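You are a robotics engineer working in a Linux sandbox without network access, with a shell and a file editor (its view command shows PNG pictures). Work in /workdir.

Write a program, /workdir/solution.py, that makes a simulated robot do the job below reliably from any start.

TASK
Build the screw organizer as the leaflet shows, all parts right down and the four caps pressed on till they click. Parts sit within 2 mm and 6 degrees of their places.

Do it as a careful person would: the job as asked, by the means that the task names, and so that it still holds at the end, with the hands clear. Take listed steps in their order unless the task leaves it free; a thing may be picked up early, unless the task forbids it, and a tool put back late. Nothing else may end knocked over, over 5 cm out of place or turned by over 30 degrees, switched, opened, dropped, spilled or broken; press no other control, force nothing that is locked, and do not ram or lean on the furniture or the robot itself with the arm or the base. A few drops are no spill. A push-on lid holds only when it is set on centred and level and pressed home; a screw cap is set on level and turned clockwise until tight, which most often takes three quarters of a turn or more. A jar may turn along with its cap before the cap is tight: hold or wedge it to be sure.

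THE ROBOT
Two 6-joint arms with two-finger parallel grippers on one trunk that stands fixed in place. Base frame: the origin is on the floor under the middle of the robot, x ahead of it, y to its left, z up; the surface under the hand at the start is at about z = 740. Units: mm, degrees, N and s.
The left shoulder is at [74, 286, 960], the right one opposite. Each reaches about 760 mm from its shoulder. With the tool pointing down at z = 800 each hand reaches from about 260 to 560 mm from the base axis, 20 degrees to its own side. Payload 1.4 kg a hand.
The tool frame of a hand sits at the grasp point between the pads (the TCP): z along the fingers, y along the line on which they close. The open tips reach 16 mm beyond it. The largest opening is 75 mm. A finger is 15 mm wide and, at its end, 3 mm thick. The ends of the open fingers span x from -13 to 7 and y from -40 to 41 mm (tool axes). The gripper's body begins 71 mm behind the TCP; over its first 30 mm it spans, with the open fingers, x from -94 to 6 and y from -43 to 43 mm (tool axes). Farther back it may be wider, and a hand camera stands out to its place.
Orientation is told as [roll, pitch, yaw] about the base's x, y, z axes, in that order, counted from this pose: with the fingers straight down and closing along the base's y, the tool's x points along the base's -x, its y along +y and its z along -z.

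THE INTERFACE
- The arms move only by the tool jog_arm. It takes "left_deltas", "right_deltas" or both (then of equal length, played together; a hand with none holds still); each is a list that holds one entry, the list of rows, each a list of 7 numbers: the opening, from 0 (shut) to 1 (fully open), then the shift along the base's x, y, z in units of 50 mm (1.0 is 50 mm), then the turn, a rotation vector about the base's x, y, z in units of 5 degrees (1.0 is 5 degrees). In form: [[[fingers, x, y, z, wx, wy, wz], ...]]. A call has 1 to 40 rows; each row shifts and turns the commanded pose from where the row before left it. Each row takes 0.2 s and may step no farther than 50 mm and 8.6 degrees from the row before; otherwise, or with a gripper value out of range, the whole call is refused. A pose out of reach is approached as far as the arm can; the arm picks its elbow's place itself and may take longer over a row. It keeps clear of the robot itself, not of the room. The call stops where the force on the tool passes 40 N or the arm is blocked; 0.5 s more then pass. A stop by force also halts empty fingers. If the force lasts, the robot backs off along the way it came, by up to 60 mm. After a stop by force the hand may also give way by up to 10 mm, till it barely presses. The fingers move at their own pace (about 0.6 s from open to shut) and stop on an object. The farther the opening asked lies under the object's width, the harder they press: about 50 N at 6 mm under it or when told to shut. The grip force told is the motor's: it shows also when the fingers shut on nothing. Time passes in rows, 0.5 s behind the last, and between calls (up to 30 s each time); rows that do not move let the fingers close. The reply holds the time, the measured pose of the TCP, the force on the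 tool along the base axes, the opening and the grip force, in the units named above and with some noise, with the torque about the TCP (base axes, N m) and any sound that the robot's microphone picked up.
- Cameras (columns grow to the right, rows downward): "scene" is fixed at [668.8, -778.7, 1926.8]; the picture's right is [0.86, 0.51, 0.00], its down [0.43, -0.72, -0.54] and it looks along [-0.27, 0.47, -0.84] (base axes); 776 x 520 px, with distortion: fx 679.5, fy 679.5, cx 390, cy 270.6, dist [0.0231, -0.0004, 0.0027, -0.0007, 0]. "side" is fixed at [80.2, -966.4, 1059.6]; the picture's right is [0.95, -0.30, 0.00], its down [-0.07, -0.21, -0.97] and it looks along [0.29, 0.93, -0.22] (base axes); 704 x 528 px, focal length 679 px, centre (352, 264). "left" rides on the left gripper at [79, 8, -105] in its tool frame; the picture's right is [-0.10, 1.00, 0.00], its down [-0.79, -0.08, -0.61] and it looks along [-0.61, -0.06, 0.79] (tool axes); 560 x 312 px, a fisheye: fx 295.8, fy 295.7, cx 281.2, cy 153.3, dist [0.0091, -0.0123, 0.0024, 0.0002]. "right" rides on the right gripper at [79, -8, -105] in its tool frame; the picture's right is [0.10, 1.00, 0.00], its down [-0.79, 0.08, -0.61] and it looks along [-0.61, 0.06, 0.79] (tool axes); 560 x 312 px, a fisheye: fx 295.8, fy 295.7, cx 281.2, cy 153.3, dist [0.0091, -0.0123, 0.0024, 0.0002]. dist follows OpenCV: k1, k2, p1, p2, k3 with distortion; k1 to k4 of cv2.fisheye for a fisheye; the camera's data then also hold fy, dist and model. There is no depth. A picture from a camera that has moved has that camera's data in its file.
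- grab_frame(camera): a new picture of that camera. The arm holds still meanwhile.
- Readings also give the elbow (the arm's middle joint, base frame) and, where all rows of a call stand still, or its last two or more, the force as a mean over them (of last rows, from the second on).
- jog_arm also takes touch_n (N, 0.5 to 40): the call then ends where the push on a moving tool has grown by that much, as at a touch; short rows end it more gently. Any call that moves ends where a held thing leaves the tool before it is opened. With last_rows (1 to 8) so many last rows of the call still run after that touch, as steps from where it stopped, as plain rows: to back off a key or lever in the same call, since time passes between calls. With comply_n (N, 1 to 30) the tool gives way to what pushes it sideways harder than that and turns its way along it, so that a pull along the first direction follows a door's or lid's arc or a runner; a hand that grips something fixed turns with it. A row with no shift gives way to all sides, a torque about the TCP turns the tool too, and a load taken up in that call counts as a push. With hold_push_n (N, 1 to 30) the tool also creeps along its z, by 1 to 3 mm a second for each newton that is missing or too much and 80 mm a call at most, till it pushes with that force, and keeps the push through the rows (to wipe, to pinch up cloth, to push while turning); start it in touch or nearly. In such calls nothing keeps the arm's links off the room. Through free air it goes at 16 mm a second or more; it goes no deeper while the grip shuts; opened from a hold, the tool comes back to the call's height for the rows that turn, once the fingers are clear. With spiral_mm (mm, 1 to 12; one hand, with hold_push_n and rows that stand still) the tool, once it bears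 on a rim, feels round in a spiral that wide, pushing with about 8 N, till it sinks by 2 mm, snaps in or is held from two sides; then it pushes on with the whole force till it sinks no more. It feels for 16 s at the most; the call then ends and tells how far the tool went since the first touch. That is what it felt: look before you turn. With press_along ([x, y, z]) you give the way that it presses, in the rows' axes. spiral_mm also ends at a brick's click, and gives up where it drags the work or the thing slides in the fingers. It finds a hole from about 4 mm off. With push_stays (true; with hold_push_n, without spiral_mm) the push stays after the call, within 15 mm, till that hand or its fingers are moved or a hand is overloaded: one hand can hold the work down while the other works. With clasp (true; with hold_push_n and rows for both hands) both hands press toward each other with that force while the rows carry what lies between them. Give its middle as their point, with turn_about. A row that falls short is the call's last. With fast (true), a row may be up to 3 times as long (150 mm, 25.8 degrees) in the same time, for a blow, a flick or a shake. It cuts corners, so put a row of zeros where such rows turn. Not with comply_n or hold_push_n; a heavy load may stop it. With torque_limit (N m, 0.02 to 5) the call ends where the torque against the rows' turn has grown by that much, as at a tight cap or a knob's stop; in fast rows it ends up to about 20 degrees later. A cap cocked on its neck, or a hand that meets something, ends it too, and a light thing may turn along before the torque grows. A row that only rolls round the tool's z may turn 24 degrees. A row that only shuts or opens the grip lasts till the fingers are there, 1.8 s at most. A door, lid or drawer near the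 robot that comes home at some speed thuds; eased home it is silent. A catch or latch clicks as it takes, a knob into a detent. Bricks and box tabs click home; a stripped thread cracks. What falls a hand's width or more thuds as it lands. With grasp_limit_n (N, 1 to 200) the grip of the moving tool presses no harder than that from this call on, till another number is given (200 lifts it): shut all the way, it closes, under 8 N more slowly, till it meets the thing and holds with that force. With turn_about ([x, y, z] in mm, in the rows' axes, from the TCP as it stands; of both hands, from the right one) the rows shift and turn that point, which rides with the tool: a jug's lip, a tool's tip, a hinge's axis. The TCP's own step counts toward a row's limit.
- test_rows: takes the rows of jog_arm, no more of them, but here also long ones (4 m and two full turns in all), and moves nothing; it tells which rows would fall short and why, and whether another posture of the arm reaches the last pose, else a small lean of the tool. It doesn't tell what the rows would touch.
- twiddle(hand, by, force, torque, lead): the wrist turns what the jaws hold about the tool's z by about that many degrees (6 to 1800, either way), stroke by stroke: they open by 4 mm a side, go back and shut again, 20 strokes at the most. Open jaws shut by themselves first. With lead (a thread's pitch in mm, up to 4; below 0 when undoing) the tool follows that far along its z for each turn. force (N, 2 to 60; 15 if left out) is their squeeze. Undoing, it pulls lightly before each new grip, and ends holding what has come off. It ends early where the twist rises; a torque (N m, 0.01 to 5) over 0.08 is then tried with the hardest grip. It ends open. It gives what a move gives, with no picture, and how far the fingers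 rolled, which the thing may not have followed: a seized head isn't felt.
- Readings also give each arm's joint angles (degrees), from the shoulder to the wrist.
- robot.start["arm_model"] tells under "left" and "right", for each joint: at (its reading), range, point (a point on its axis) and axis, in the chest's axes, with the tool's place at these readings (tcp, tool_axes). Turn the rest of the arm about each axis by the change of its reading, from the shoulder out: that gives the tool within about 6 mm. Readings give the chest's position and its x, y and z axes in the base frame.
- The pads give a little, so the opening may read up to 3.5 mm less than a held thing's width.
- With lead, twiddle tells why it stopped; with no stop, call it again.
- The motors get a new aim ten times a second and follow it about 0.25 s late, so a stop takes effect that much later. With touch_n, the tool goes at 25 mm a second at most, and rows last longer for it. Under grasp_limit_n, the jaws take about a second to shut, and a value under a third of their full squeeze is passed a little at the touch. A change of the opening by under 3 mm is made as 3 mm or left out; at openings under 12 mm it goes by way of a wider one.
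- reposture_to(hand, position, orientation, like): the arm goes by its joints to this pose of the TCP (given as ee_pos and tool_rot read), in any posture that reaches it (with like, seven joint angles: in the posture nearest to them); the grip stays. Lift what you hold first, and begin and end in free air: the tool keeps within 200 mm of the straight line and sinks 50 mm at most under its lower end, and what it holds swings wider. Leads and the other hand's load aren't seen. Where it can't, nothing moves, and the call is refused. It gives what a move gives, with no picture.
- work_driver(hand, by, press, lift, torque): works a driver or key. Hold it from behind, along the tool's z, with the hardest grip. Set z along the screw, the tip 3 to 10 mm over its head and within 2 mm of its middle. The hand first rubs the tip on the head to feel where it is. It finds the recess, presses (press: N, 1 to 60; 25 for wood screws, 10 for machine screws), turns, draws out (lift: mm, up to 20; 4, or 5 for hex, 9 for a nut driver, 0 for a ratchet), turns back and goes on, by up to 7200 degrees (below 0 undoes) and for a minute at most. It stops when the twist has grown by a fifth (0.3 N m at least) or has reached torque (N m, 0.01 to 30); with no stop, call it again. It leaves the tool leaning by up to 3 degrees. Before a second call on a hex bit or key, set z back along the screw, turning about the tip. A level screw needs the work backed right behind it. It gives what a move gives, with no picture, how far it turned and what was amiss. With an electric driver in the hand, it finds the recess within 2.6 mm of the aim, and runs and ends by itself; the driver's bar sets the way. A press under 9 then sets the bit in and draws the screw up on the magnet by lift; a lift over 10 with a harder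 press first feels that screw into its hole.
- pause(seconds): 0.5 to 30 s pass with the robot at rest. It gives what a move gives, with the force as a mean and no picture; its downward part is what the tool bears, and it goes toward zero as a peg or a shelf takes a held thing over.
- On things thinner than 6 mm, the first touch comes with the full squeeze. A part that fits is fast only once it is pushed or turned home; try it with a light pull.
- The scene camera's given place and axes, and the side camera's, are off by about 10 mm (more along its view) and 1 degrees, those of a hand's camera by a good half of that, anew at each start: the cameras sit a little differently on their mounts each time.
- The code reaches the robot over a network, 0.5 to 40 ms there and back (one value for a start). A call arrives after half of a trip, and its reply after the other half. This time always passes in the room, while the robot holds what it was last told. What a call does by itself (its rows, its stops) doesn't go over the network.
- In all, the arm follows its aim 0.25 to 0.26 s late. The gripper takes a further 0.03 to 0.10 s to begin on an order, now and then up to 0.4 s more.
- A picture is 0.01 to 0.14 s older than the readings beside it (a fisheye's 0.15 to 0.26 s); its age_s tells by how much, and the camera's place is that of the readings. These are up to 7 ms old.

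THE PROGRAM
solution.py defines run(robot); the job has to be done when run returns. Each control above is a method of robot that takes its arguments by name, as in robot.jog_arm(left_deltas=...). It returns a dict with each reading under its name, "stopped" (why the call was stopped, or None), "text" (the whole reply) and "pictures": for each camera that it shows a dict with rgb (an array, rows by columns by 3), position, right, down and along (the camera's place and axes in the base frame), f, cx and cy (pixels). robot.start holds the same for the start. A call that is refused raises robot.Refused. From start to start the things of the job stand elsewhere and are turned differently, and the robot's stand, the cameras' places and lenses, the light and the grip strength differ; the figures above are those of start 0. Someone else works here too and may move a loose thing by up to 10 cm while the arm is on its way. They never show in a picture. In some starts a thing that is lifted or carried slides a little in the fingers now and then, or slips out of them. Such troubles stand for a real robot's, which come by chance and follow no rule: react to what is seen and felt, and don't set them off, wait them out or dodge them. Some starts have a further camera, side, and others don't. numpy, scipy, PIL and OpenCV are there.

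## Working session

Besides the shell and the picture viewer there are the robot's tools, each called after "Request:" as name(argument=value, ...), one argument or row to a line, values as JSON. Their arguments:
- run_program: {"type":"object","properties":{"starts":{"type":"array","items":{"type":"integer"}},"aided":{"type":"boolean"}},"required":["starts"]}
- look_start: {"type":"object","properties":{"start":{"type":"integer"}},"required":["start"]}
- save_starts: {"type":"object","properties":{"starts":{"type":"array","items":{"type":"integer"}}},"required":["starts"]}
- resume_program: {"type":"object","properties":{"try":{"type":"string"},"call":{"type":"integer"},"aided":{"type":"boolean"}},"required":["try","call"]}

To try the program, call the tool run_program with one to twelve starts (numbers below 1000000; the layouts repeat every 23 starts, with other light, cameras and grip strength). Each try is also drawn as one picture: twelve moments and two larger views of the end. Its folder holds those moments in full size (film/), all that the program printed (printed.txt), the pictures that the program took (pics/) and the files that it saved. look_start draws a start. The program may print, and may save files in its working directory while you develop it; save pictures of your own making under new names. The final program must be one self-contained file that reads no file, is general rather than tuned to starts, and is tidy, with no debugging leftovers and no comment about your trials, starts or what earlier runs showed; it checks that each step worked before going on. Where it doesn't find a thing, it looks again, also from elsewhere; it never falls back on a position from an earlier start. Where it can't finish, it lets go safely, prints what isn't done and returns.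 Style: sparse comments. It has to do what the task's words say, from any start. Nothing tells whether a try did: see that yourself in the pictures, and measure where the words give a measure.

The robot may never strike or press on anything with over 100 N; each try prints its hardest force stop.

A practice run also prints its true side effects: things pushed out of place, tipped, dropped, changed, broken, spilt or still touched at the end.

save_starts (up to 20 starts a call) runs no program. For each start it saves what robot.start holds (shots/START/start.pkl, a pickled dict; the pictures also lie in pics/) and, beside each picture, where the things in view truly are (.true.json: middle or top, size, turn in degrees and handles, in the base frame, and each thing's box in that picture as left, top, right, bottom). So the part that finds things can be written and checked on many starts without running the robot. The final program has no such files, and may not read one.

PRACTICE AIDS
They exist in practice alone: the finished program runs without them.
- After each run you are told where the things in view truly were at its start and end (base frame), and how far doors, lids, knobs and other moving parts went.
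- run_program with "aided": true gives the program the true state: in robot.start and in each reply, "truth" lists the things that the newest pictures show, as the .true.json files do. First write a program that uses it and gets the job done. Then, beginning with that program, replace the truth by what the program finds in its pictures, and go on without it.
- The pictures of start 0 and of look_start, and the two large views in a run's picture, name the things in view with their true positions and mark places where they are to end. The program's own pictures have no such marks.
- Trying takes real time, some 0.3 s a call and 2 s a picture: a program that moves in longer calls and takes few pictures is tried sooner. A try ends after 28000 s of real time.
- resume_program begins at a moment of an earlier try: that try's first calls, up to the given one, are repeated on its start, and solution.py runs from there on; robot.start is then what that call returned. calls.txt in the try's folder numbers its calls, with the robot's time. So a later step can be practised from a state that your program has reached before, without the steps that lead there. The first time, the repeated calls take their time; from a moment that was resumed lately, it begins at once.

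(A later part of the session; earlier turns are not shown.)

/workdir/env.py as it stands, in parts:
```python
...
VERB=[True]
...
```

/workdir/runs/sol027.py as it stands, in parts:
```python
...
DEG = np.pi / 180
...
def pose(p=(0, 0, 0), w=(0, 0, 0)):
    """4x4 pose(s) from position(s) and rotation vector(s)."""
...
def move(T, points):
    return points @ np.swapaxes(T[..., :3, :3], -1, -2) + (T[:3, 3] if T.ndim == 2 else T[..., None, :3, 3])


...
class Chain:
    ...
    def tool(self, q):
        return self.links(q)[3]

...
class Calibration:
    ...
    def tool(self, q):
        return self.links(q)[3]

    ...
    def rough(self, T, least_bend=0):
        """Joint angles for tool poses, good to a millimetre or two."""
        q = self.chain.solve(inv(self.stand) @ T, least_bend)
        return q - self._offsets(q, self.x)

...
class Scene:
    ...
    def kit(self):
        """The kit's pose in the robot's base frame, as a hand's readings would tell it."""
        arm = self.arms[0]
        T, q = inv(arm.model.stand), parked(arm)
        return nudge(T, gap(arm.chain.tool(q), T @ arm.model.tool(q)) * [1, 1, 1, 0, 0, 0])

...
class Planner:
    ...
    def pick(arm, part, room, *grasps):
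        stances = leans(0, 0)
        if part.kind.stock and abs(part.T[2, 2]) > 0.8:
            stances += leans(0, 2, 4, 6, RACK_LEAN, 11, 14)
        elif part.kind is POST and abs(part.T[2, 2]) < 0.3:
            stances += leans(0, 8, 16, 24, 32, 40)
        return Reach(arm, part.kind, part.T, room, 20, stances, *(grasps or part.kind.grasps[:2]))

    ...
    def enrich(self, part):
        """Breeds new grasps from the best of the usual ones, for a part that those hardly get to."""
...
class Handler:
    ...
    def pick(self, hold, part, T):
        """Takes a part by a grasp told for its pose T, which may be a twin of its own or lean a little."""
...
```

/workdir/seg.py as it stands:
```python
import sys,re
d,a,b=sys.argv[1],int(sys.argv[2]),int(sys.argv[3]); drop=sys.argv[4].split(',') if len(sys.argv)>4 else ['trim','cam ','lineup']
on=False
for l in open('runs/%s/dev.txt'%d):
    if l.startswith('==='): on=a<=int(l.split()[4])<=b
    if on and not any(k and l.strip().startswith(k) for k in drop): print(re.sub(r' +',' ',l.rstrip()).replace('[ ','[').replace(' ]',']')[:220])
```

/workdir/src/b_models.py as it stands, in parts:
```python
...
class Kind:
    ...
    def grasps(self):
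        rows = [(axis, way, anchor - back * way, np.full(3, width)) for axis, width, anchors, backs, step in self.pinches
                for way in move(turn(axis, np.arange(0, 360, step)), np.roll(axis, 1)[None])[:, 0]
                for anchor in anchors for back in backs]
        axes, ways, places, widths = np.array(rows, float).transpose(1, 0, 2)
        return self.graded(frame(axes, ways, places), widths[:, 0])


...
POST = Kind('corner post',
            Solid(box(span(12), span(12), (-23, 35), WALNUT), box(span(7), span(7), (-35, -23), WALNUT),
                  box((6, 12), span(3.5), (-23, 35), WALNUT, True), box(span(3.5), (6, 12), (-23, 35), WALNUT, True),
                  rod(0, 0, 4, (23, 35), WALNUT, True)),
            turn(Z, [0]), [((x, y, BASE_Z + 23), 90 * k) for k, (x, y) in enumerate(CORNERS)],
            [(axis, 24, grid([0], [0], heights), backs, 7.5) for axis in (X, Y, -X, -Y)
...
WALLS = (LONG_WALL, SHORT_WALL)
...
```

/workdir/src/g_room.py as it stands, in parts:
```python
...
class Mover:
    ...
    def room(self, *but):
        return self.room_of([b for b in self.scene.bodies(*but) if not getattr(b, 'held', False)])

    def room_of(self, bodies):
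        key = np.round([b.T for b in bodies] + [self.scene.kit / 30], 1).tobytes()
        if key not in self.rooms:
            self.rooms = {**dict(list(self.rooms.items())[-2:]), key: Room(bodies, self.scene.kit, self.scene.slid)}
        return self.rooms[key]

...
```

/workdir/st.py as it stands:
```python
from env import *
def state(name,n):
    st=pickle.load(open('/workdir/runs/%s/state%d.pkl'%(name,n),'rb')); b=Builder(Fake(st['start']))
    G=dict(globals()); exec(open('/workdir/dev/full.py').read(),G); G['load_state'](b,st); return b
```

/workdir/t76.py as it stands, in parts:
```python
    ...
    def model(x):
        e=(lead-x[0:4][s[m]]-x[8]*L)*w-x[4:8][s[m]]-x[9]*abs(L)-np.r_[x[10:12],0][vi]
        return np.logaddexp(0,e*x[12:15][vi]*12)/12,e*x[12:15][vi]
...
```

```bash
cd /workdir; cat > t107.py <<'E'
from st import *
VERB[0]=False
b=state('027_start204',243); sc=b.scene
p,=[p for p in sc.loose if p.kind is POST]
print(p.T, sc.kit, move(sc.kit,p.T[:3,3]))
def show(tag,room):
    for arm in sc.arms:
        r=b.planner.pick(arm,p,room); c=r.cost+POST.grasps[2]; j=c.argmin(); tool=r.poses[j]@POST.grasps[0][j]
        print(tag,arm.hand,'%.1f'%c[j],r.stances[j],POST.grasps[0][j][:3,3],tool[:3,2],arm.model.rough(tool)/DEG)
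show('now',b.mover.room(p))
show('nowalls',b.mover.room(p,*[w for w in sc.parts if w.kind in WALLS]))
show('empty',b.mover.room_of([]))
for k in range(3):
    b.planner.enrich(p); show('enriched',b.mover.room(p))
# after a haul
T0=p.T.copy(); p.T=pose([40,-14,0])@p.T
for a in sc.arms: a.model.kit=a.model.kit@pose([-40,14,0])
show('hauled',b.mover.room(p))
b.planner.enrich(p); show('hauled enriched',b.mover.room(p))
E
python t107.py; cat src/g_room.py | sed -n 1,110p; sed -n 1,179p src/b_models.py
```

```text
[[ -0.54   0.     0.84 168.78]
 [  0.84   0.     0.54 228.14]
 [ -0.     1.    -0.    11.69]
 [  0.     0.     0.     1.  ]] [[   1.     -0.      0.01  546.18]
 [   0.      1.     -0.   -224.36]
 [  -0.01    0.      1.    734.8 ]
 [   0.      0.      0.      1.  ]] [714.35   4.29 745.22]
now left 1060.7 [  0 -40] [  0.     6.   -29.39] [ 0.86 -0.11 -0.5 ] [-27.6   82.24  39.68   2.37 -16.7  -11.23]
now right 1044.1 [ 0 -8] [  0.     6.   -29.39] [ 0.79  0.36 -0.5 ] [25.14 83.17 38.12  1.58  0.8  -1.73]
nowalls left 1047.1 [ 0 24] [12.42  6.46  0.  ] [ 0.74 -0.49 -0.46] [-21.13  85.96  34.09   0.53  11.67   4.99]
nowalls right 1044.1 [ 0 -8] [  0.     6.   -29.39] [ 0.79  0.36 -0.5 ] [25.14 83.17 38.12  1.58  0.8  -1.73]
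empty left 1034.8 [ 0 32] [12.12  7.    0.  ] [ 0.78 -0.37 -0.5 ] [-23.03  87.32  29.31   5.96   2.83   0.42]
empty right 1018.1 [0 0] [  0.     6.   -29.39] [ 0.73  0.47 -0.5 ] [23.09 84.16 35.99  3.04 -7.94 -6.81]
enriched left 1060.7 [  0 -40] [  0.     6.   -29.39] [ 0.86 -0.11 -0.5 ] [-27.6   82.24  39.68   2.37 -16.7  -11.23]
enriched right 1044.1 [ 0 -8] [  0.     6.   -29.39] [ 0.79  0.36 -0.5 ] [25.14 83.17 38.12  1.58  0.8  -1.73]
enriched left 1060.7 [  0 -40] [  0.     6.   -29.39] [ 0.86 -0.11 -0.5 ] [-27.6   82.24  39.68   2.37 -16.7  -11.23]
enriched right 1044.1 [ 0 -8] [  0.     6.   -29.39] [ 0.79  0.36 -0.5 ] [25.14 83.17 38.12  1.58  0.8  -1.73]
enriched left 1060.7 [  0 -40] [  0.     6.   -29.39] [ 0.86 -0.11 -0.5 ] [-27.6   82.24  39.68   2.37 -16.7  -11.23]
enriched right 1044.1 [ 0 -8] [  0.     6.   -29.39] [ 0.79  0.36 -0.5 ] [25.14 83.17 38.12  1.58  0.8  -1.73]
hauled left 1081.4 [  0 -32] [  0.   0. -15.] [ 0.92  0.01 -0.38] [-29.49  90.41  29.61  -1.7  -26.93 -13.33]
hauled right 1048.0 [  0 -16] [  0.     6.   -29.39] [ 0.83  0.25 -0.5 ] [27.2  84.29 35.64  3.4   9.53  3.36]
hauled enriched left 1081.4 [  0 -32] [  0.   0. -15.] [ 0.92  0.01 -0.38] [-29.49  90.41  29.61  -1.7  -26.93 -13.33]
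hauled enriched right 1048.0 [  0 -16] [  0.     6.   -29.39] [ 0.83  0.25 -0.5 ] [27.2  84.29 35.64  3.4   9.53  3.36]


# ---------------------------------------------------------------- moving without touching anything

LEAFLET_X, BEAM_X, BEAM_TOP = 186, 168, 120
LEAST_BEND, SHOULDER_X = 20 * DEG, 130
HANDS_APART, LIMBS_APART, BACK_OFF = 32, 52, 50
NOBODY = (np.full((1, 3), 1e4),) * 3


class Room:
    """The height of all that stands on and round the table, on a millimetre grid, widened by several margins."""

    HALF = np.array([420, 600])

    def __init__(self, bodies, kit, slid):
        self.kit = kit
        cells = np.ogrid[-self.HALF[0]:self.HALF[0] + 1, -self.HALF[1]:self.HALF[1] + 1]
        ahead, x, y = (np.float32(row[0] * cells[0] + row[1] * cells[1] + row[3]) for row in (kit[0], slid[0], slid[1]))
        leaflet = np.clip((x - LEAFLET_X) * 2, 0, 250) * (abs(y) < 250)
        height = np.float32(functools.reduce(np.maximum, [
            BEAM_TOP * (ahead < BEAM_X), leaflet, 2000 * (x > 395), 165 * (y > 475) * (x > -165), 70 * (y < -440)]))
        for body in bodies:
            for piece in body.solid.adds:
                corners = move(body.T, piece.corners)
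                cells = np.clip(np.round(corners[:, :2] + self.HALF), 0, 2 * self.HALF).astype(np.int32)
                low, high = cells.min(0), cells.max(0) + 1
                patch = np.zeros(high - low, np.float32)
                cv2.fillConvexPoly(patch, cv2.convexHull((cells - low)[:, ::-1].copy()), float(corners[:, 2].max()))
                area = height[low[0]:high[0], low[1]:high[1]]
                np.maximum(area, patch, out=area)
        self.maps = {r: cv2.dilate(height, cv2.getStructuringElement(cv2.MORPH_ELLIPSE if r < 6 else cv2.MORPH_RECT,
                                                                     (2 * r + 1,) * 2)) for r in (2, 5, 9, 18)}

    def above(self, points, margin):
        """How far the lowest of each set of points lies above what is within a margin of it."""
        cells = np.clip(points[..., :2] + self.HALF + 0.5, 0, 2 * self.HALF).astype(np.int32)
        return (points[..., 2] - self.maps[margin][cells[..., 0], cells[..., 1]]).min(-1)

    def ahead(self, points):
        """How far the nearest of each set of points lies in front of the robot's shoulders."""
        return move(self.kit, points)[..., 0].min(-1) - SHOULDER_X


class Mover:
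    """Routes and viewpoints for the arms."""

    def __init__(self, scene):
        self.scene, self.rooms = scene, {}

    def room(self, *but):
        return self.room_of([b for b in self.scene.bodies(*but) if not getattr(b, 'held', False)])

    def room_of(self, bodies):
        key = np.round([b.T for b in bodies] + [self.scene.kit / 30], 1).tobytes()
        if key not in self.rooms:
            self.rooms = {**dict(list(self.rooms.items())[-2:]), key: Room(bodies, self.scene.kit, self.scene.slid)}
        return self.rooms[key]

    @staticmethod
    def cloud(arm, q):
        """Points on the fingers, on the hand with its load as that may slide and swing, and on the arm."""
        fingers, hand, limbs = arm.points(q, arm.gape)
        if arm.part is not None:
            load = np.vstack(move(turn(Y, span(6)) @ arm.grip, arm.part.solid.skin(12)))
            hand = np.concatenate([hand, move(arm.model.tool(q), load) - 6 * Z], -2)
        return fingers, hand, limbs

    def spare(self, arm, q, others=None):
        """Millimetres to spare beyond the margins for free travel, at each posture. others: the other arm's cloud."""
        fingers, hand, limbs = self.cloud(arm, q)
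        room = self.room()
        spare = np.min([room.above(fingers, 9) - 10, room.above(hand, 18) - 12, room.above(limbs, 18) - 15,
                        room.ahead(fingers), room.ahead(hand),
                        np.hstack([fingers, hand])[..., 2].min(-1) - self.scene.unseen_top - 10], 0)
        ok = spare > -20
        spare[ok] = np.minimum(spare[ok], between((fingers[ok, ::3], hand[ok], limbs[ok]),
                                                  others or self.cloud(arm.other, arm.other.q)))
        return spare

    def route(self, arm, goal):
        """Joint waypoints to a posture, or None."""
        def raised(q, mm):
            return arm.model.rough(shift(Z, mm) @ arm.model.tool(q), LEAST_BEND)

        def length(way):
            return norm(np.diff([arm.q, *way], axis=0) * [2, 2, 2, 1, 1, 0.6]).sum()

        ends = np.minimum(self.spare(arm, np.array([arm.q, goal])), 0)
        ups = [[[]] + [[raised(q, mm)] for mm in (50, 110)] for q in (arm.q, goal)]
        middles = [[]] + [[np.r_[swing, parked(arm)[1:4], q[4:] * k]] for q in (arm.q, goal) for k in (0, 1)
                          for swing in (arm.q[0], goal[0], parked(arm)[0])]
        ways = [a + m + b + [goal] for a in ups[0] for b in ups[1] for m in middles]
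        ways.sort(key=length)
        wild = (arm.q + goal) / 2 + RANDOM.normal(size=(80, 6)) * 30 * DEG
        ways += sorted([ups[0][1] * (k % 2) + [q] + ups[1][1] * (k % 2) + [goal] for k, q in enumerate(wild)], key=length)
        for way in ways:
            if len(way) > 1 and arm.chain.room(np.array(way[:-1])).min() < 2:
                continue
            path = interpolate([arm.q, *way], 1.5)
            gone = [np.r_[0, np.cumsum(abs(np.diff(p, axis=0)).max(1))] / DEG for p in (path, path[::-1])]
            least = np.minimum(np.where(gone[0] < 12, ends[0], 0), np.where(gone[1][::-1] < 12, ends[1], 0)) - 1.5
            if all((self.spare(arm, path[k::4]) > least[k::4]).all() for k in (1, 3, 0, 2) if k < len(path)):
                return way

    def go(self, arm, goal):
        """Travels to a posture; the other arm makes way if it has to."""
        self.make_way(arm, goal[None])
        if not self.try_go(arm, goal):
            self.park(arm.other)


# ---------------------------------------------------------------- the gripper, in its tool frame

def finger(sign, *sections):
    """A finger with its pad at y = 0, from cross-sections (z, x from, x to, y from, y to)."""
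    rings = [[(x, sign * y, z) for x in (x0, x1) for y in (y0, y1)] for z, x0, x1, y0, y1 in sections]
    return Solid(*[Piece(a + b, BLACK) for a, b in zip(rings, rings[1:])])


FULL_OPEN = 75
FINGER_SEEN = {s: finger(s, (12.7, -5.7, 7.15, -0.4, 1.85), (-14.85, -31.2, 7.95, 0.85, 6.4),
                         (-55.1, -61.7, 8.45, 2.4, 22.65), (-62, -61.7, 8.45, 2.4, 22.65)) for s in SIGNS}
FINGER = {s: finger(s, (16, -6, 6, 0, 3), (-15, -33, 8, 0, 6.5), (-40, -60, 8, 2, 17), (-53, -94, 8, 2, 22),
                    (-64, -94, 8, 2, 23)) for s in SIGNS}
PAD = np.array([p for p in grid(np.arange(-29, 7, 2), [0], np.arange(-13, 16, 2)) if FINGER[1].holds(p + 0.5 * Y)])
PALM = Solid(box((-96, 8), span(50), (-86, -64), BLACK), box((-97, -14), span(31), (-104, -86), BLACK),
             box((-75, -14), span(31), (-195, -104), BLACK), box((-14, 70), span(15), (-131, -113), BLACK),
             Piece([(x, y, z) for x, z in ((89, -97), (69, -113), (85, -134), (105, -118)) for y in span(22)], BLACK))
LINKS = (Solid(box(span(38), span(38), (-20, 295), UNKNOWN)),
         Solid(Piece([(x, y, z) for x, z in ((-92, -10), (36, -30), (-40, 270), (36, 270)) for y in span(38)], UNKNOWN)),
         Solid(box((-95, -28), span(33), span(33), BLACK), box((-85, 34), span(36), (-105, -30), BLACK)))


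def gripper(T, opening, fingers=FINGER):
    return [Body(fingers[s], T @ shift(Y, s * opening / 2)) for s in SIGNS] + [Body(PALM, T)]


def finger_points(opening):
    """Points on both fingers, for one opening or several."""
    return np.concatenate([FINGER[s].skin(6) + np.multiply.outer(s * opening / 2, Y)[..., None, :] for s in SIGNS], -2)


# ---------------------------------------------------------------- the kit

MAT_Z, BASE_Z, GROOVE_Z = 9, 27, 23
STOCK = (-87, -29, 29, 87)
CORNERS = ((-70, -100), (70, -100), (70, 100), (-70, 100))
GROOVE_X, NOTCH_Y, RACK_Y, HOLDER_Y, RACK_DEPTH = 22.5, 33.2, 310, 168, 13.8


def fixed_kit():
    def block(xs, ys, top, *cuts):
        return Body(Solid(box(xs, ys, (MAT_Z, top), PINE), *cuts))

    bodies = [Body(Solid(box(span(114.8), span(415), (0, MAT_Z), MAT))),
              block(span(87.8), span(117.8), BASE_Z,
                    *[box(span(7.45, x), span(7.45, y), (BASE_Z - 13, BASE_Z), PINE, True) for x, y in CORNERS],
                    *[box(span(3.8, s * GROOVE_X), span(96.5), (GROOVE_Z, BASE_Z), PINE, True) for s in SIGNS]),
              block(span(103.7), span(17.8, HOLDER_Y), 22,
                    *[box(span(8.1, x), span(8.1, HOLDER_Y), (MAT_Z, 22), PINE, True) for x in STOCK]),
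              block(span(103.7), span(15, -HOLDER_Y), 19,
                    *[rod(x, -HOLDER_Y, 4.5, (MAT_Z, 19), PINE, True) for x in STOCK])]
    for s in SIGNS:
        bodies += [block(span(5, s * 95), span(49.2), 16.2), block(span(39.3), span(5, s * 125), 16.2)]
        for y in (RACK_Y + s * 45, -RACK_Y + s * 54):
            bodies.append(block(span(99.8), span(6.8, y), 22.8,
                                *[box(span(4.2, x), span(6.8, y), (MAT_Z, 22.8), PINE, True) for x in STOCK]))
    return bodies


KIT = fixed_kit()


def on_base(T):
    return abs(T[0, 3]) < 90 and abs(T[1, 3]) < 120


def lowest(solid, T):
    return move(T, solid.corners)[..., 2].min(-1)


def on_table(part):
    return lowest(part.solid, part.T) < MAT_Z / 2


class Kind:
    """A kind of part; twins are the turns that leave it looking the same.

    On its way into a site it passes rims at the given heights, where its keys must be in line with its
    mates to within play (along and across).
    """

    def __init__(self, name, solid, twins, sites, pinches, stock, mate, rims, keys, play):
        self.name, self.solid, self.twins, self.pinches, self.mate, self.rims = name, solid, twins, pinches, mate, rims
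        self.material, self.press = solid.adds[0].material, 28 if name == 'cap' else 15
        self.sites = [pose(p) @ turn(Z, yaw) for p, yaw in sites]
        self.keys, self.play = np.array(keys, float), np.array(play)
        self.stock = [pose([x, y, MAT_Z - solid.low[2]]) @ turn(Z, 90) for x, y in stock]
        self.stores = self.stock or [pose([x, -HOLDER_Y, 25]) for x in STOCK] * (name == 'cap')

    def rims_at(self, site):
        return [RACK_DEPTH] if self.stock and not on_base(site) else self.rims

    def foot(self, T):
        return T @ shift(Z, self.solid.low[2])

    def slack(self, site):
        """The covariance, about its foot, of a part that rests in a site."""
        along, across = 0.6 * self.play
        swing = across / self.solid.high[0] / DEG
        return spread((along, across, 0.2), (0.6, min(swing, 0.6), swing), site)

    def graded(self, G, widths):
        """Those of some grasps that hold: tool poses in the part's frame, widths between the pads, costs for a weak hold."""
        def overlap(k):
            faces = (move(G[k], PAD + s * (widths[k, None, None] / 2 - 0.5) * Y) for s in SIGNS)
            return 4 * np.min([self.solid.holds(face).sum(1) for face in faces], 0)

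        area = np.concatenate([overlap(k) for k in batches(np.arange(len(G)), 200)])
        ok = (area >= 30) & (move(inv(G), self.solid.corners)[..., 2].min(1) > -52)
        G, widths, area = G[ok], widths[ok], area[ok]
        return G, widths, 25 / area + (33 / area) ** 4 + (norm(G[:, :2, 3]) / 70) ** 2 + 2 * (widths > 60)

    def grasps(self):
        rows = [(axis, way, anchor - back * way, np.full(3, width)) for axis, width, anchors, backs, step in self.pinches
                for way in move(turn(axis, np.arange(0, 360, step)), np.roll(axis, 1)[None])[:, 0]
                for anchor in anchors for back in backs]
        axes, ways, places, widths = np.array(rows, float).transpose(1, 0, 2)
        return self.graded(frame(axes, ways, places), widths[:, 0])


def panel(name, material, length, height, notches, sites, stock, mate, rims, play, key=None):
    a, h = length / 2, height / 2
    solid = Solid(box(span(a), span(3), span(h), material),
                  *[box(span(3.85, x), span(3), zs, material, True) for x, zs in notches])
    along = np.linspace(10 - a, a - 10, int(length / 12))
    rim = np.vstack([grid(along, [0], (8 - h, h - 8)), grid((8 - a, a - 8), [0], (-8, 8))])
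    twins = turn(Z, (0, 180)) if notches else products(turn(Z, (0, 180)), turn(X, (0, 180)))
    pinches = [(Y, 6, rim, (0, 6), 7.5)] + [(s * Z, height, grid(along[1::2], [0], [0]), (13.7, 16), 7.5) for s in SIGNS]
    return Kind(name, solid, twins, sites, pinches, stock, mate, rims, grid(span(key or a), [0], [-h]), play)


POST = Kind('corner post',
            Solid(box(span(12), span(12), (-23, 35), WALNUT), box(span(7), span(7), (-35, -23), WALNUT),
                  box((6, 12), span(3.5), (-23, 35), WALNUT, True), box(span(3.5), (6, 12), (-23, 35), WALNUT, True),
                  rod(0, 0, 4, (23, 35), WALNUT, True)),
            turn(Z, [0]), [((x, y, BASE_Z + 23), 90 * k) for k, (x, y) in enumerate(CORNERS)],
            [(axis, 24, grid([0], [0], heights), backs, 7.5) for axis in (X, Y, -X, -Y)
             for heights, backs in (((29, 20, 8, -4, -15), (0, 7)), ((32, -19), (12,)))]
            + [(s * Z, 70, [np.zeros(3)], (6, 10, 14), 2.5) for s in SIGNS], [], None, [12],
            grid(span(7), span(7), [-35]), (0.5, 0.5))
LONG_DIVIDER = panel('long divider', CHERRY, 191, 56, [(s * NOTCH_Y, (1.5, 28)) for s in SIGNS],
                     [((s * GROOVE_X, 0, GROOVE_Z + 28), 90) for s in SIGNS], [(x, -RACK_Y) for x in STOCK[2:]],
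                     None, [4], (1, 0.8))
CROSS_DIVIDER = panel('cross divider', CHERRY, 131, 52, [(s * GROOVE_X, (-26, 1)) for s in SIGNS],
                      [((0, s * NOTCH_Y, BASE_Z + 26), 0) for s in SIGNS], [(x, -RACK_Y) for x in STOCK[:2]],
                      LONG_DIVIDER, [52, 25.5], (0.85, 0.85), GROOVE_X)
LONG_WALL = panel('long wall', PINE, 187, 57, [], [((s * 70, 0, BASE_Z + 28.5), 90) for s in SIGNS],
                  [(x, RACK_Y) for x in STOCK[2:]], POST, [58, 58], (2, 0.5))
SHORT_WALL = panel('short wall', PINE, 127, 57, [], [((0, s * 100, BASE_Z + 28.5), 0) for s in SIGNS],
                   [(x, RACK_Y) for x in STOCK[:2]], POST, [58, 58], (2, 0.5))
CAP = Kind('cap', Solid(rod(0, 0, (14.9, 14.9, 10, 3), (-6, 5, 6.7, 8), WALNUT),
                        rod(0, 0, (2.6, 3.8, 3.8), (-14, -12.6, -6), PINE)),
           turn(Z, np.arange(0, 360, 15)), [((x, y, BASE_Z + 58 + 6), 0) for x, y in CORNERS],
           [(s * Y, 30, [np.zeros(3)], (5, 8, 11, 14), 7.5) for s in SIGNS], [], POST, [8], [(0, 0, -14)], (0.7, 0.7))
CAP_TIPPED = 34
WALLS = (LONG_WALL, SHORT_WALL)
ORDER = (POST, LONG_DIVIDER, CROSS_DIVIDER, *WALLS, CAP)


class Part(Body):
    """One loose part. T is None while it is not known where it is.

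    site is the place that it was let go in, and home tells that it was found right down in it.
    clicks_before counts the clicks that had been heard when it was brought there.
    """

    def __init__(self, kind, T=None):
        super().__init__(kind.solid, T)
        self.kind, self.site, self.fails, self.clicks_before = kind, None, 0, 0
        self.held = self.home = False
        self.views, self.certain, self.quality = [], T is not None, 0

    def settle(self, fit, views):
        """Takes the pose found in some pictures."""
        self.T, self.views, self.quality = fit.T, seeing(views, self.kind, fit.T), fit.quality
        self.certain = fit.quality > (0.55 if self.kind.stock else 0.68) and fit.lead > 22 and len(self.views) > 1
```

```bash
cd /workdir; for r in 021 023 024 025 026 027; do echo "== $r"; grep -h TROUBLE runs/${r}_start*/dev.txt | sed 's/stopped in row [0-9]*//; s/left\|right/X/g' | cut -c1-90 | sort | uniq -c | sort -rn | head -14; done; grep -c "no grasp" runs/02[1-7]_start*/dev.txt | grep -v ":0"
```

```text
== 021
     13 TROUBLE the X arm was held up
     11 TROUBLE no grasp takes the corner post to its place
      9 TROUBLE the X arm was stopped:  (X hand): the arm was blocked; the commanded pose is now t
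      8 TROUBLE no way to a place where the hands can meet
      7 TROUBLE the long divider does not go in
      7 TROUBLE the X arm was stopped:  (X hand): the held thing X the tool; the commanded pose is
      5 TROUBLE the cap is not seen in the hand
      3 TROUBLE the kit is not where it was
      2 TROUBLE the long wall is held up
      2 TROUBLE the long wall has slid in the hand
      2 TROUBLE the long wall does not go in
      2 TROUBLE the long divider is not seen in the hand
      2 TROUBLE the long divider is not in its place
      1 TROUBLE the short wall has slid in the hand
== 023
      4 TROUBLE the X arm was stopped:  (X hand): the arm was blocked; the commanded pose is now t
      4 TROUBLE the X arm was stopped:  (X hand): the arm was blocked (hand on something outside);
== 024
      2 TROUBLE the X arm was stopped:  (X hand): the arm was blocked; the commanded pose is now t
== 025
== 026
      6 TROUBLE the long wall has slid in the hand
      4 TROUBLE the long wall is held up
      3 TROUBLE the long wall jams between the posts
      3 TROUBLE the long wall does not go in
      2 TROUBLE no free way for the X arm
      2 TROUBLE no free way back for the X arm
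      1 TROUBLE the long wall jams on its way down
      1 TROUBLE the long wall has a neighbour out of place
      1 TROUBLE the long divider does not go in
      1 TROUBLE the fingers did not close on the corner post
      1 TROUBLE the corner post is not where it was
      1 TROUBLE the corner post has shifted
      1 TROUBLE the X hand has met something
      1 TROUBLE the X arm was stopped:  (X hand): the held thing X the tool; the commanded pose is
== 027
     11 TROUBLE no grasp takes the corner post to its place
      4 TROUBLE the long wall has slid in the hand
      3 TROUBLE the X arm was stopped:  (X hand): the held thing X the tool; the commanded pose is
      2 TROUBLE the fingers did not close on the corner post
      2 TROUBLE the corner post is not where it was
      1 TROUBLE the long wall is held up
      1 TROUBLE the corner post has shifted
      1 TROUBLE the cap is not where it was
      1 TROUBLE the X hand has met something
      1 TROUBLE the X arm was held up
      1 TROUBLE no way to a place where the hands can meet
runs/021_start132/dev.txt:11
runs/027_start183/dev.txt:1
runs/027_start204/dev.txt:10
```

```bash
cd /workdir; sed -n 110,210p src/g_room.py; sed -n 200,411p src/d_arm.py
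```

```text
            self.park(arm.other)
            if not self.try_go(arm, goal):
                raise Trouble(f'no free way for the {arm.hand} arm')

    def try_go(self, arm, goal):
        if abs(goal - arm.q).max() < 0.3 * DEG:
            return True
        way = self.route(arm, goal)
        if way is not None:
            arm.travel(way)
        return way is not None

    def park(self, arm):
        def home(arm):
            return abs(arm.q - parked(arm)).max() < 5 * DEG or self.try_go(arm, parked(arm))

        if not (home(arm) or home(arm.other) and home(arm)):
            raise Trouble(f'no free way back for the {arm.hand} arm')

    def make_way(self, arm, q):
        """Parks the other arm if it is too near to some postures."""
        if between(self.cloud(arm, q), self.cloud(arm.other, arm.other.q)).min() < 0:
            self.park(arm.other)

    def separate(self, arm):
        """Takes an empty hand a little away from the other arm, if it is too near to it."""
        others = self.cloud(arm.other, arm.other.q)
        if distance(self.cloud(arm, arm.q[None])[0], np.vstack(others[:2]))[0] < 20:
            arm.line(self.clear(arm, arm.tool, -arm.tool[:3, 2], BACK_OFF))
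        elif between(self.cloud(arm, arm.q[None]), others)[0] < -8:
            q = arm.q + RANDOM.normal(size=(150, 6)) * 3 * DEG * np.linspace(0, 1, 150)[:, None]
            own = self.spare(arm, q, NOBODY)
            q = q[(own >= min(own[0], 0)) & (arm.chain.room(q) >= min(arm.chain.room(arm.q), 2))]
            arm.travel([q[between(self.cloud(arm, q), others).argmax()]])

    def clear(self, arm, T, way, least=15):
        """The nearest tool pose along a way from T from which the arm may travel freely."""
        q = arm.model.rough(shift(way, np.arange(least, least + 100, 5)) @ T, LEAST_BEND)
        count = max(np.cumprod(arm.chain.room(q) > 1).sum(), 1)
        return arm.model.tool(q[np.minimum(self.spare(arm, q[:count], NOBODY), 2).argmax()])

    def come(self, arm, T, way, least=15, beyond=0):
        """Travels to where a straight move to the tool pose T, or beyond it, can begin, and gives that pose."""
        start, end = self.clear(arm, T, way, least), shift(way, -beyond) @ T
        self.make_way(arm, arm.model.rough(nudge(end, np.outer(np.linspace(0, 1, 5), gap(start, end))), LEAST_BEND))
        self.go(arm, arm.model.solve(start))
        return start

    def approach(self, arm, T):
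        """Travels to a tool pose close to the other hand, the last of the way along the fingers."""
        backs = T @ shift(Z, -np.arange(0, 100, 10))
        q = arm.model.rough(backs)
        count = max(np.cumprod(arm.chain.room(q) > 1).sum(), 1)
        k = np.minimum(self.spare(arm, q[:count]), 2).argmax()
        if not self.try_go(arm, arm.model.solve(backs[k])):
            raise Trouble('no free way to the other hand')
        if k:
            arm.line(T)

    def leave(self, arm, way, least=15):
        return arm.line(self.clear(arm, arm.tool, way, least), 60)

    def vantages(self, arm, target, distances, elevations, cost, count, others=None):
        """Free postures from which the hand's camera looks at a point, cheapest first, with the camera's poses."""
        n = 6000
        up, around = RANDOM.uniform(*elevations, n) * DEG, RANDOM.uniform(0, 2 * np.pi, n)
        back = np.stack([np.cos(up) * np.cos(around), np.cos(up) * np.sin(around), np.sin(up)], 1)
        cameras = frame(RANDOM.normal(size=(n, 3)) - Z * 2 * np.cos(up)[:, None], -back,
                        target + back * RANDOM.uniform(*distances, (n, 1)))
        cameras = cameras @ pose(w=RANDOM.uniform((-19, -12, 0), (-11, 12, 0), (n, 3)) * DEG)
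        q = arm.model.rough(cameras @ inv(arm.model.mount()))
        ok = arm.chain.room(q) > 6
        q, cameras = q[ok], cameras[ok]
        order = np.argsort(cost(q, cameras) + norm(q - arm.q) * 0.15)
        found = []
        for k in batches(order[:600], 40):
            found += list(k[self.spare(arm, q[k], others) > 3])
            if len(found) >= count:
                break
        return q[found[:count]], cameras[found[:count]]


def distance(sets, others):
    """The least distance of each set of points from some others, up to 80 mm."""
    others = others.reshape(-1, 3)
    near = ((sets > others.min(0) - 80) & (sets < others.max(0) + 80)).all(-1)
    gaps = np.full(near.shape, 80.0)
    if near.any():
        gaps[near] = np.minimum(cKDTree(others).query(sets[near], distance_upper_bound=80)[0], 80)
    return gaps.min(-1)


def between(own, other):
    """Millimetres to spare between one arm's clouds and all of the other arm's."""
    hand, other_hand = np.concatenate(own[:2], -2), np.concatenate(other[:2], -2)
    return np.min([distance(hand, other_hand) - HANDS_APART, distance(own[2], other_hand) - LIMBS_APART,
                   distance(np.concatenate([hand, own[2]], -2), other[2]) - LIMBS_APART], 0)


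def parked(arm):
    return np.array([arm.side * 22, 0, 92, 72, 0, 0]) * DEG
    def points(self, q, opening):
        """Points on the fingers, on the rest of the hand with the wrist, and on the arm, at postures q."""
        upper, fore, wrist, tool = self.model.links(q)
        return (move(tool, finger_points(opening)),
                np.concatenate([move(tool, PALM.skin(12)), move(wrist, LINKS[2].skin(24))], -2),
                np.concatenate([move(upper, LINKS[0].skin(36)), move(fore, LINKS[1].skin(36))], -2))

    def _motors(self, reply):
        """The motors' angles that agree best with the rounded pose and joint readings."""
        T = read_pose(reply, self.hand)
        q = self.chain.solve(T)
        joints = (np.delete(reply[self.hand + '_joint angles'], 2) - self.chain.zero) * self.chain.sign * DEG
        J = slopes(lambda q: gap(self.chain.tool(q), T) / np.repeat([1, DEG], 3), q) * DEG
        return q + np.linalg.solve(J.T @ J + np.eye(6), np.clip(joints - q, -0.3 * DEG, 0.3 * DEG))

    def take(self, read, path=()):
        """Takes a new reading, reached by way of the given motor angles."""
        before = self.q
        for row in [*path, read]:
            self.q = np.clip(self.q, row - PLAY, row + PLAY)
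        self.read = read
        if len(path):
            self.model.drift(self.q - before)
        if self.part is not None:
            self.part.T = self.tool @ self.grip

    def _lead(self, q, way):
        """How far the aim lies from the motors' angles q while they move that way, or rest (way 0)."""
        load = self.chain.load(q)
        return self.bias + BIAS_PER_LOAD * load + way * (self.friction + FRICTION_PER_LOAD * abs(load))

    def _learn(self, missing, way):
        missing = np.clip(missing, -0.6 * DEG, 0.6 * DEG)
        self.bias = np.clip(self.bias + 0.1 * missing, -0.6 * DEG, 0.6 * DEG)
        self.friction = np.clip(self.friction + 0.08 * missing * way, FRICTION - 0.3 * DEG, FRICTION + 0.4 * DEG)

    def _row(self, T):
        """The row to a commanded pose, rounded as the robot rounds it, so that no error adds up."""
        step = np.round(gap(T, self.command) / ROW_GRAIN) * ROW_GRAIN
        self.command = nudge(self.command, step)
        return [float(self.asked / FULL_OPEN), *(step / ROW_UNIT).tolist()]

    def _anchor(self):
        """Sets the robot's commanded pose to where the arm is, as rows tell only changes of it."""
        T = self.chain.tool(self.read)
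        place, angles = T[:3, 3].round(1), Rotation.from_matrix(T[:3, :3] * FLIP).as_euler('xyz', degrees=True).round(1)
        self.aim, self.command = self.read, told_pose(place, angles)
        try:
            self.robot.reposture_to(hand=self.hand, position=place.tolist(), orientation=angles.tolist())
            self.anchored = True
        except self.robot.Refused as refusal:
            note('ANCHOR', refusal)

    def send(self, aims):
        """Commands a list of joint aims, one to a row, splitting rows that are too long. Gives the new reading."""
        if not self.anchored:
            self._anchor()
        rows, last = [], self.aim
        for aim in np.clip(aims, self.chain.low + 0.01, self.chain.high - 0.01):
            mm, degrees = apart(self.chain.tool(aim), self.chain.tool(last))
            n = int(max(mm / ROW_MM, degrees / ROW_DEG)) + 1
            rows += list(last + np.outer(np.arange(1, n + 1) / n, aim - last))
            last = aim
        for batch in batches(np.array(rows), 40):
            deltas = [[self._row(T) for T in self.chain.tool(batch)]]
            self.anchored = False
            reply = self.robot.jog_arm(**{self.hand + '_deltas': deltas})
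            self.aim = batch[-1]
            self.clicks += 'snap' in reply['text'] or 'click' in reply['text']
            for arm in (self, self.other):
                arm.opening = reply[arm.hand + '_opening']
            self.other.take(self.other._motors(reply))
            self.force = np.array(reply.get(self.hand + '_mean force', reply[self.hand + '_ft_force']))
            extra = [l for l in reply['text'].split('\n') if not l.startswith(('left_', 'right_', 'chest', 'time_s')) and 'joints allow' not in l]
            if extra: note('TEXT', self.hand, extra)
            if reply['stopped'] or 'short by' in reply['text']:
                self.aim, self.other.anchored = self._motors(reply), False
                self.take(self.aim, [self.aim])
                raise Stopped(f'the {self.hand} arm was stopped: {reply["stopped"] or "out of reach"}')
            self.anchored = True
        return self._motors(reply)

    def follow(self, path, free=True):
        """Moves the links along joint angles, one to a row. Unless free, the tool may meet something."""
        path = np.where(abs(np.asarray(path) - self.q).max(0) < 0.1 * DEG, self.q, path)
        steps = np.diff(np.vstack([self.q, path]), axis=0)
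        ways = np.array(list(itertools.accumulate(np.sign(steps.round(7)), lambda old, new: np.where(new, new, old))))
        motors = np.where(ways, path + ways * PLAY, self.read)
        aims = motors + self._lead(path, ways) + LAG / ROW_S * np.vstack([steps[1:] + steps[:-1], 0 * steps[:1]]) / 2
        far = (abs(motors - self.read).max(0) > 0.6 * DEG) & free
        read = self.send([*aims, aims[-1], aims[-1]] + [motors[-1] + self._lead(path[-1], 0)] * free)
        self._learn(far * (motors[-1] - read), ways[-1])
        self.take(read, np.where(far, motors + read - motors[-1], read))

    def travel(self, waypoints):
        """A smooth move through joint waypoints."""
        dense = interpolate([self.q, *waypoints], 1.0)
        tool = self.chain.tool(dense)
        mm, degrees = apart(tool[1:], tool[:-1])
        rows = np.r_[0, np.cumsum(np.max([mm / 40, degrees / 7.5, abs(np.diff(dense, axis=0)).max(1) / (9 * DEG)], 0))]
        self.bias, self.friction = self.unhindered
        self.follow(resample(dense, rows, ease(int(rows[-1] + 2.5)) * rows[-1]))
        note('    travel', self.hand, (self.q - dense[-1]) / DEG, self.bias / DEG, (self.friction - FRICTION) / DEG)
        miss = abs(self.q - dense[-1]).max() / DEG - 1 / (dense[-1, 2] - KINK)
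        self.anchored &= miss < 0.7
        if miss > 2.5:
            raise Trouble(f'the {self.hand} arm was held up')
        self.unhindered = self.bias, self.friction

    def line(self, T, speed=50, free=True):
        """A straight move of the tool to the pose T; tells whether it got there."""
        d = gap(T, self.tool)
        n = int(max(norm(d[:3]) / speed, norm(d[3:]) / DEG / 15) / ROW_S + 2.5)
        self.bias, self.friction = self.unhindered
        self.follow(self.model.solve(nudge(self.tool, np.outer(ease(n), d))), free)
        if free: note('    line', self.hand, gap(self.tool, T)[:3])
        return apart(self.tool, T)[0] < 6 + 2.5 / (self.q[2] - KINK)

    def pulse(self, step):
        """A small step of some joints, by a short push past their friction."""
        way, before = np.sign(step), self.read
        wanted = np.where(way, self.q + step + way * PLAY - before, 0)
        push = before + self._lead(before, way) + way * PULSE_START + wanted / PULSE_YIELD
        read = self.send([push, before + wanted + self._lead(before, 0)])
        stuck = (read - before) * way < 0.03 * DEG
        self._learn(abs(way) * (wanted + before - read) / PULSE_YIELD + stuck * way * 0.15 * DEG, way)
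        self.take(read, [read])

    def trim(self, errors, tries):
        """Small steps of as few joints as will do, until all errors(tool pose) are under 1 or nearly as small as they get."""
        for count in range(tries):
            error = errors(self.tool)
            worst, options = abs(error).max(), []
            A = slopes(lambda q: errors(self.model.tool(q)), self.q)
            for use in grid(*[(0, 1)] * 6)[1:]:
                step = -np.linalg.solve((A * use).T @ (A * use) + np.eye(6) / DEG ** 2, (A * use).T @ error)
                scatter = norm(A.T) * use * (PULSE_SCATTER + 0.2 * abs(step))
                left = norm(A @ step + error) ** 2
                if left < 0.7 * error @ error:
                    options.append((left + scatter @ scatter, step))
            expected, step = min(options, key=lambda option: option[0], default=(np.inf, None))
            if worst < 1 or step is None or worst < 1.9 and expected > 0.9 * error @ error:
                return count
            if abs(step).max() > 0.9 * DEG:
                self.follow(self.q + np.outer(ease(3), step))
            else:
                self.pulse(step)
            note('   trim', error, step / DEG)
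        return tries

    def reach(self, T, speed=50, within=1.0):
        """A straight move that ends within so many millimetres and degrees."""
        if apart(self.tool, T)[0] < 4 or self.line(T, speed):
            self.trim(lambda tool: gap(tool, T) / np.repeat([within, within * DEG], 3), 4)
        if apart(self.tool, T)[0] > within + 4.5:
            raise Trouble(f'the {self.hand} hand has met something')

    def drag(self, step):
        """Pulls a heavy thing a step over the table, with a force that grows for as long as it hardly follows."""
        start, force, gone, last = self.tool[:3, 3], 12, 0, 0
        while (gone + last / 2 < norm(step) + 1 and force < 30 and self.opening > 6
               and apart(*self.chain.tool(np.array([self.aim, self.read])))[0] < 85):
            self.press(force * rising(start + step + 15 * unit(step) - self.tool[:3, 3]), self.tool[:3, 3])
            last = (self.tool[:3, 3] - start) @ unit(step) - gone
            gone, force = gone + last, force + 2 * (last < 5)
            note('  drag', force, self.tool[:3, 3] - start, gap(self.chain.tool(self.aim), self.chain.tool(self.read))[:3], self.force, self.opening)
        self.rest(4)

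    def dip(self, angle, free):
        """Lowers or raises the tool by the shoulder alone, while friction holds all other joints still."""
        self.follow(self.q + np.outer(ease(5), angle * SHOULDER_JOINT), free)

    def press(self, force, point, rows=3):
        """Pushes with a force through a point, by setting the aim as far off as the joints' springs need."""
        local = move(inv(self.tool), point)
        give = slopes(lambda q: move(self.model.tool(q), local[None])[:, 0], self.q).T @ force / 1000 / STIFFNESS
        aim = self.read + give + self._lead(self.read, np.clip(give / (0.5 * DEG), -1, 1))
        self.take(self.send([*(self.aim + np.outer(np.arange(1, rows + 1) / rows, aim - self.aim)), aim, aim]))

    def rest(self, rows=1):
        aim = self.read + self._lead(self.read, 0)
        self.take(self.send(self.aim + np.outer(np.arange(1, rows + 1) / rows, aim - self.aim)))

    def set_fingers(self, opening):
        self.asked = float(np.clip(opening, 0, FULL_OPEN))
        self.take(self.send([self.aim] * 2))


def slopes(function, q):
    values = function(q + np.vstack([np.zeros(6), np.eye(6) * 1e-4]))
    return (values[1:] - values[0]).T / 1e-4


def rising(way):
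    """The direction of a pull that goes a level way and takes some weight off the table."""
    return unit(unit(way * [1, 1, 0]) + 0.7 * Z)


def ease(n):
    """Fractions of a move at the ends of n rows, slow at the start and slower at the end."""
    speed = np.minimum(np.minimum((np.arange(n) + 1) / 2, (np.arange(n, 0, -1) - 0.4) / 2.6), 1)
    return np.cumsum(speed) / speed.sum()


def resample(path, marks, at):
    return np.stack([np.interp(at, marks, column) for column in np.transpose(path)], 1)


def interpolate(waypoints, degrees):
    lengths = abs(np.diff(waypoints, axis=0)).max(1) / DEG + 1e-6
    marks = np.r_[0, np.cumsum(lengths)]
    return resample(waypoints, marks, np.union1d(np.arange(0, marks[-1], degrees), marks))
```

```bash
cd /workdir; grep -n "===\|TROUBLE\|holds\|costs\|inspect" runs/021_start132/dev.txt | cut -c1-200 | head -40; python seg.py 027_start183 173 212 "trim,cam ,lineup,travel,bundle,kit" | cut -c1-200 | head -90
```

```text
41:=== step 0 call 25 t 38.4 real 377 cpu 67
43:costs corner post [[9.7, 9.8, 9.6, 9.9], [100.0, 100.0, 100.0, 100.1], [1.0, 1.4, 0.9, 0.8], [1.5, 7.9, 0.9, 1.0]] [[1, 1], [3, 2], [0, 0], [2, 3]]
44:TROUBLE no grasp takes the corner post to its place
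46:=== step 0 call 27 t 38.4 real 544 cpu 114
48:costs corner post [[9.7, 9.8, 9.5, 9.9], [100.0, 100.0, 100.2, 100.1], [1.0, 1.4, 0.7, 0.6], [1.5, 8.1, 1.0, 1.0]] [[3, 2], [0, 0], [2, 3], [1, 1]]
49:holds corner post 0.9 [('left', [0.0, -4.0, 26.0], [0.0, 0.5, -0.87])]
61:holds corner post -4.6 [('left', [-0.0, -3.0, 26.0], [0.0, 0.5, -0.87])]
119:=== step 1 call 76 t 190.0 real 859 cpu 148
121:costs corner post [[10.0, 10.0, 10.1], [100.0, 100.0, 100.1], [1.0, 1.3, 0.7]] [[0, 0], [2, 2], [1, 1]]
122:holds corner post 10.0 [('left', [12.0, 0.0, -19.0], [-1.0, 0.0, -0.0]), ('right', [0.0, -1.0, 15.0], [0.0, 0.13, -0.99])]
137:holds corner post 7.9 [('left', [13.0, -0.0, -18.0], [-1.0, 0.0, 0.02]), ('right', [0.0, 0.0, 20.0], [0.0, 0.13, -0.99])]
139:TROUBLE no way to a place where the hands can meet
141:=== step 1 call 91 t 249.5 real 1089 cpu 205
143:holds corner post 7.9 [('left', [13.0, -0.0, -18.0], [-1.0, 0.0, 0.02]), ('right', [0.0, 0.0, 20.0], [0.0, 0.13, -0.99])]
158:holds corner post -4.8 [('right', [-0.0, 1.0, 19.0], [0.0, 0.11, -0.99])]
220:=== step 2 call 150 t 341.5 real 1415 cpu 220
222:costs corner post [[100.0, 100.1], [1.5, 0.9]] [[1, 1], [0, 0]]
223:holds corner post 0.9 [('left', [0.0, 0.0, 20.0], [0.0, 0.13, -0.99])]
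235:holds corner post -4.6 [('left', [-0.0, -1.0, 21.0], [0.0, 0.12, -0.99])]
274:=== step 3 call 187 t 398.3 real 1601 cpu 231
276:costs corner post [[100.0]] [[0, 0]]
277:TROUBLE no grasp takes the corner post to its place
279:=== step 3 call 189 t 398.3 real 1633 cpu 253
281:costs corner post [[100.1]] [[0, 0]]
282:TROUBLE no grasp takes the corner post to its place
284:=== step 3 call 191 t 398.3 real 1686 cpu 275
286:costs corner post [[100.1]] [[0, 0]]
287:TROUBLE no grasp takes the corner post to its place
289:=== step 3 call 193 t 398.3 real 1743 cpu 298
291:costs corner post [[100.1]] [[0, 0]]
292:TROUBLE no grasp takes the corner post to its place
294:=== step 3 call 195 t 398.3 real 1798 cpu 320
296:costs corner post [[100.1]] [[0, 0]]
297:TROUBLE no grasp takes the corner post to its place
299:=== step 3 call 197 t 398.3 real 1850 cpu 342
301:costs corner post [[100.1]] [[0, 0]]
302:TROUBLE no grasp takes the corner post to its place
304:=== step 3 call 199 t 398.3 real 1903 cpu 363
306:costs corner post [[100.1]] [[0, 0]]
307:TROUBLE no grasp takes the corner post to its place
=== step 3 call 173 t 354.6 real 1495 cpu 211
costs corner post [[100.1]] [[0, 0]]
TROUBLE no grasp takes the corner post to its place
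=== step 3 call 175 t 354.6 real 1511 cpu 220
costs corner post [[37.9]] [[0, 0]]
holds corner post 39.5 [('left', [15.0, 11.0, 0.0], [-0.68, -0.74, 0.0]), ('right', [-6.0, 0.0, -1.0], [0.87, 0.0, -0.5])]
 sight [9.97 -1.49 10.62 -0.47 -1.22 -0.44] q 0.76 n 96
TROUBLE the corner post has shifted
inspect corner post [155.41 173.83 10.83] q 0.74 n 53 lead 13
inspect corner post [153.87 174.03 11.73] q 0.78 n 182 lead 36
=== step 3 call 185 t 392.4 real 1580 cpu 234
costs corner post [[35.6]] [[0, 0]]
holds corner post 37.1 [('left', [16.0, 10.0, 0.0], [-0.67, -0.74, 0.0]), ('right', [-6.0, 0.0, 11.0], [0.92, 0.0, -0.38])]
 sight [1.76 1.14 0.86 -0.47 -0.08 -0.79] q 0.13 n 66
TROUBLE the corner post is not where it was
inspect corner post [155. 171.84 9.9] q 0.80 n 98 lead 8
inspect corner post [153.56 174.46 12.06] q 0.80 n 210 lead 41
=== step 3 call 194 t 423.8 real 1646 cpu 247
costs corner post [[35.7]] [[0, 0]]
holds corner post 37.0 [('left', [16.0, 10.0, 0.0], [-0.67, -0.74, 0.0]), ('right', [-6.0, 0.0, -1.0], [0.87, 0.0, -0.5])]
 sight [0.27 4.23 -3.71 0.52 0.53 0.7] q 0.75 n 70
 line left [-2.13 3.25 -13.27]
 line left [0.85 1.56 1.47]
 sight [2.81 -5.28 3.02 -0.4 -0.51 -0.91] q 0.61 n 57
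 line left [2.67 0.61 1.08]
 closed 59.8 70.0 [0.24 0. -1.6 0. 0.15 0.]
TROUBLE the fingers did not close on the corner post
 line left [2.42 -1.36 6.45]
inspect corner post [154.47 177.58 11.67] q 0.78 n 78 lead 23
inspect corner post [154.14 177.55 11.86] q 0.82 n 156 lead 55
=== step 3 call 212 t 472.1 real 1747 cpu 262
costs corner post [[34.0]] [[0, 0]]
holds corner post 35.6 [('left', [16.0, 10.0, 0.0], [-0.67, -0.74, 0.0]), ('right', [-6.0, 0.0, -1.0], [0.87, 0.0, -0.5])]
 sight [-0.06 4.27 -5.91 1. 0.96 0.98] q 0.74 n 56
 line left [-0.03 -0.74 -1.36]
 line left [0.4 0.86 -3.18]
 sight [2.6 -4.41 5.54 -0.2 -0.56 -0.88] q 0.63 n 57
 line left [2.85 -1.08 4.29]
 closed 23.5 70.0 [-0.58 0. 1.73 0. -0.54 0.]
TROUBLE the fingers did not close on the corner post
 line left [-2.17 -0. -3.4]
inspect corner post [159.71 177.64 10.1] q 0.79 n 99 lead 7
inspect corner post [157.9 178.01 11.74] q 0.79 n 178 lead 26
```

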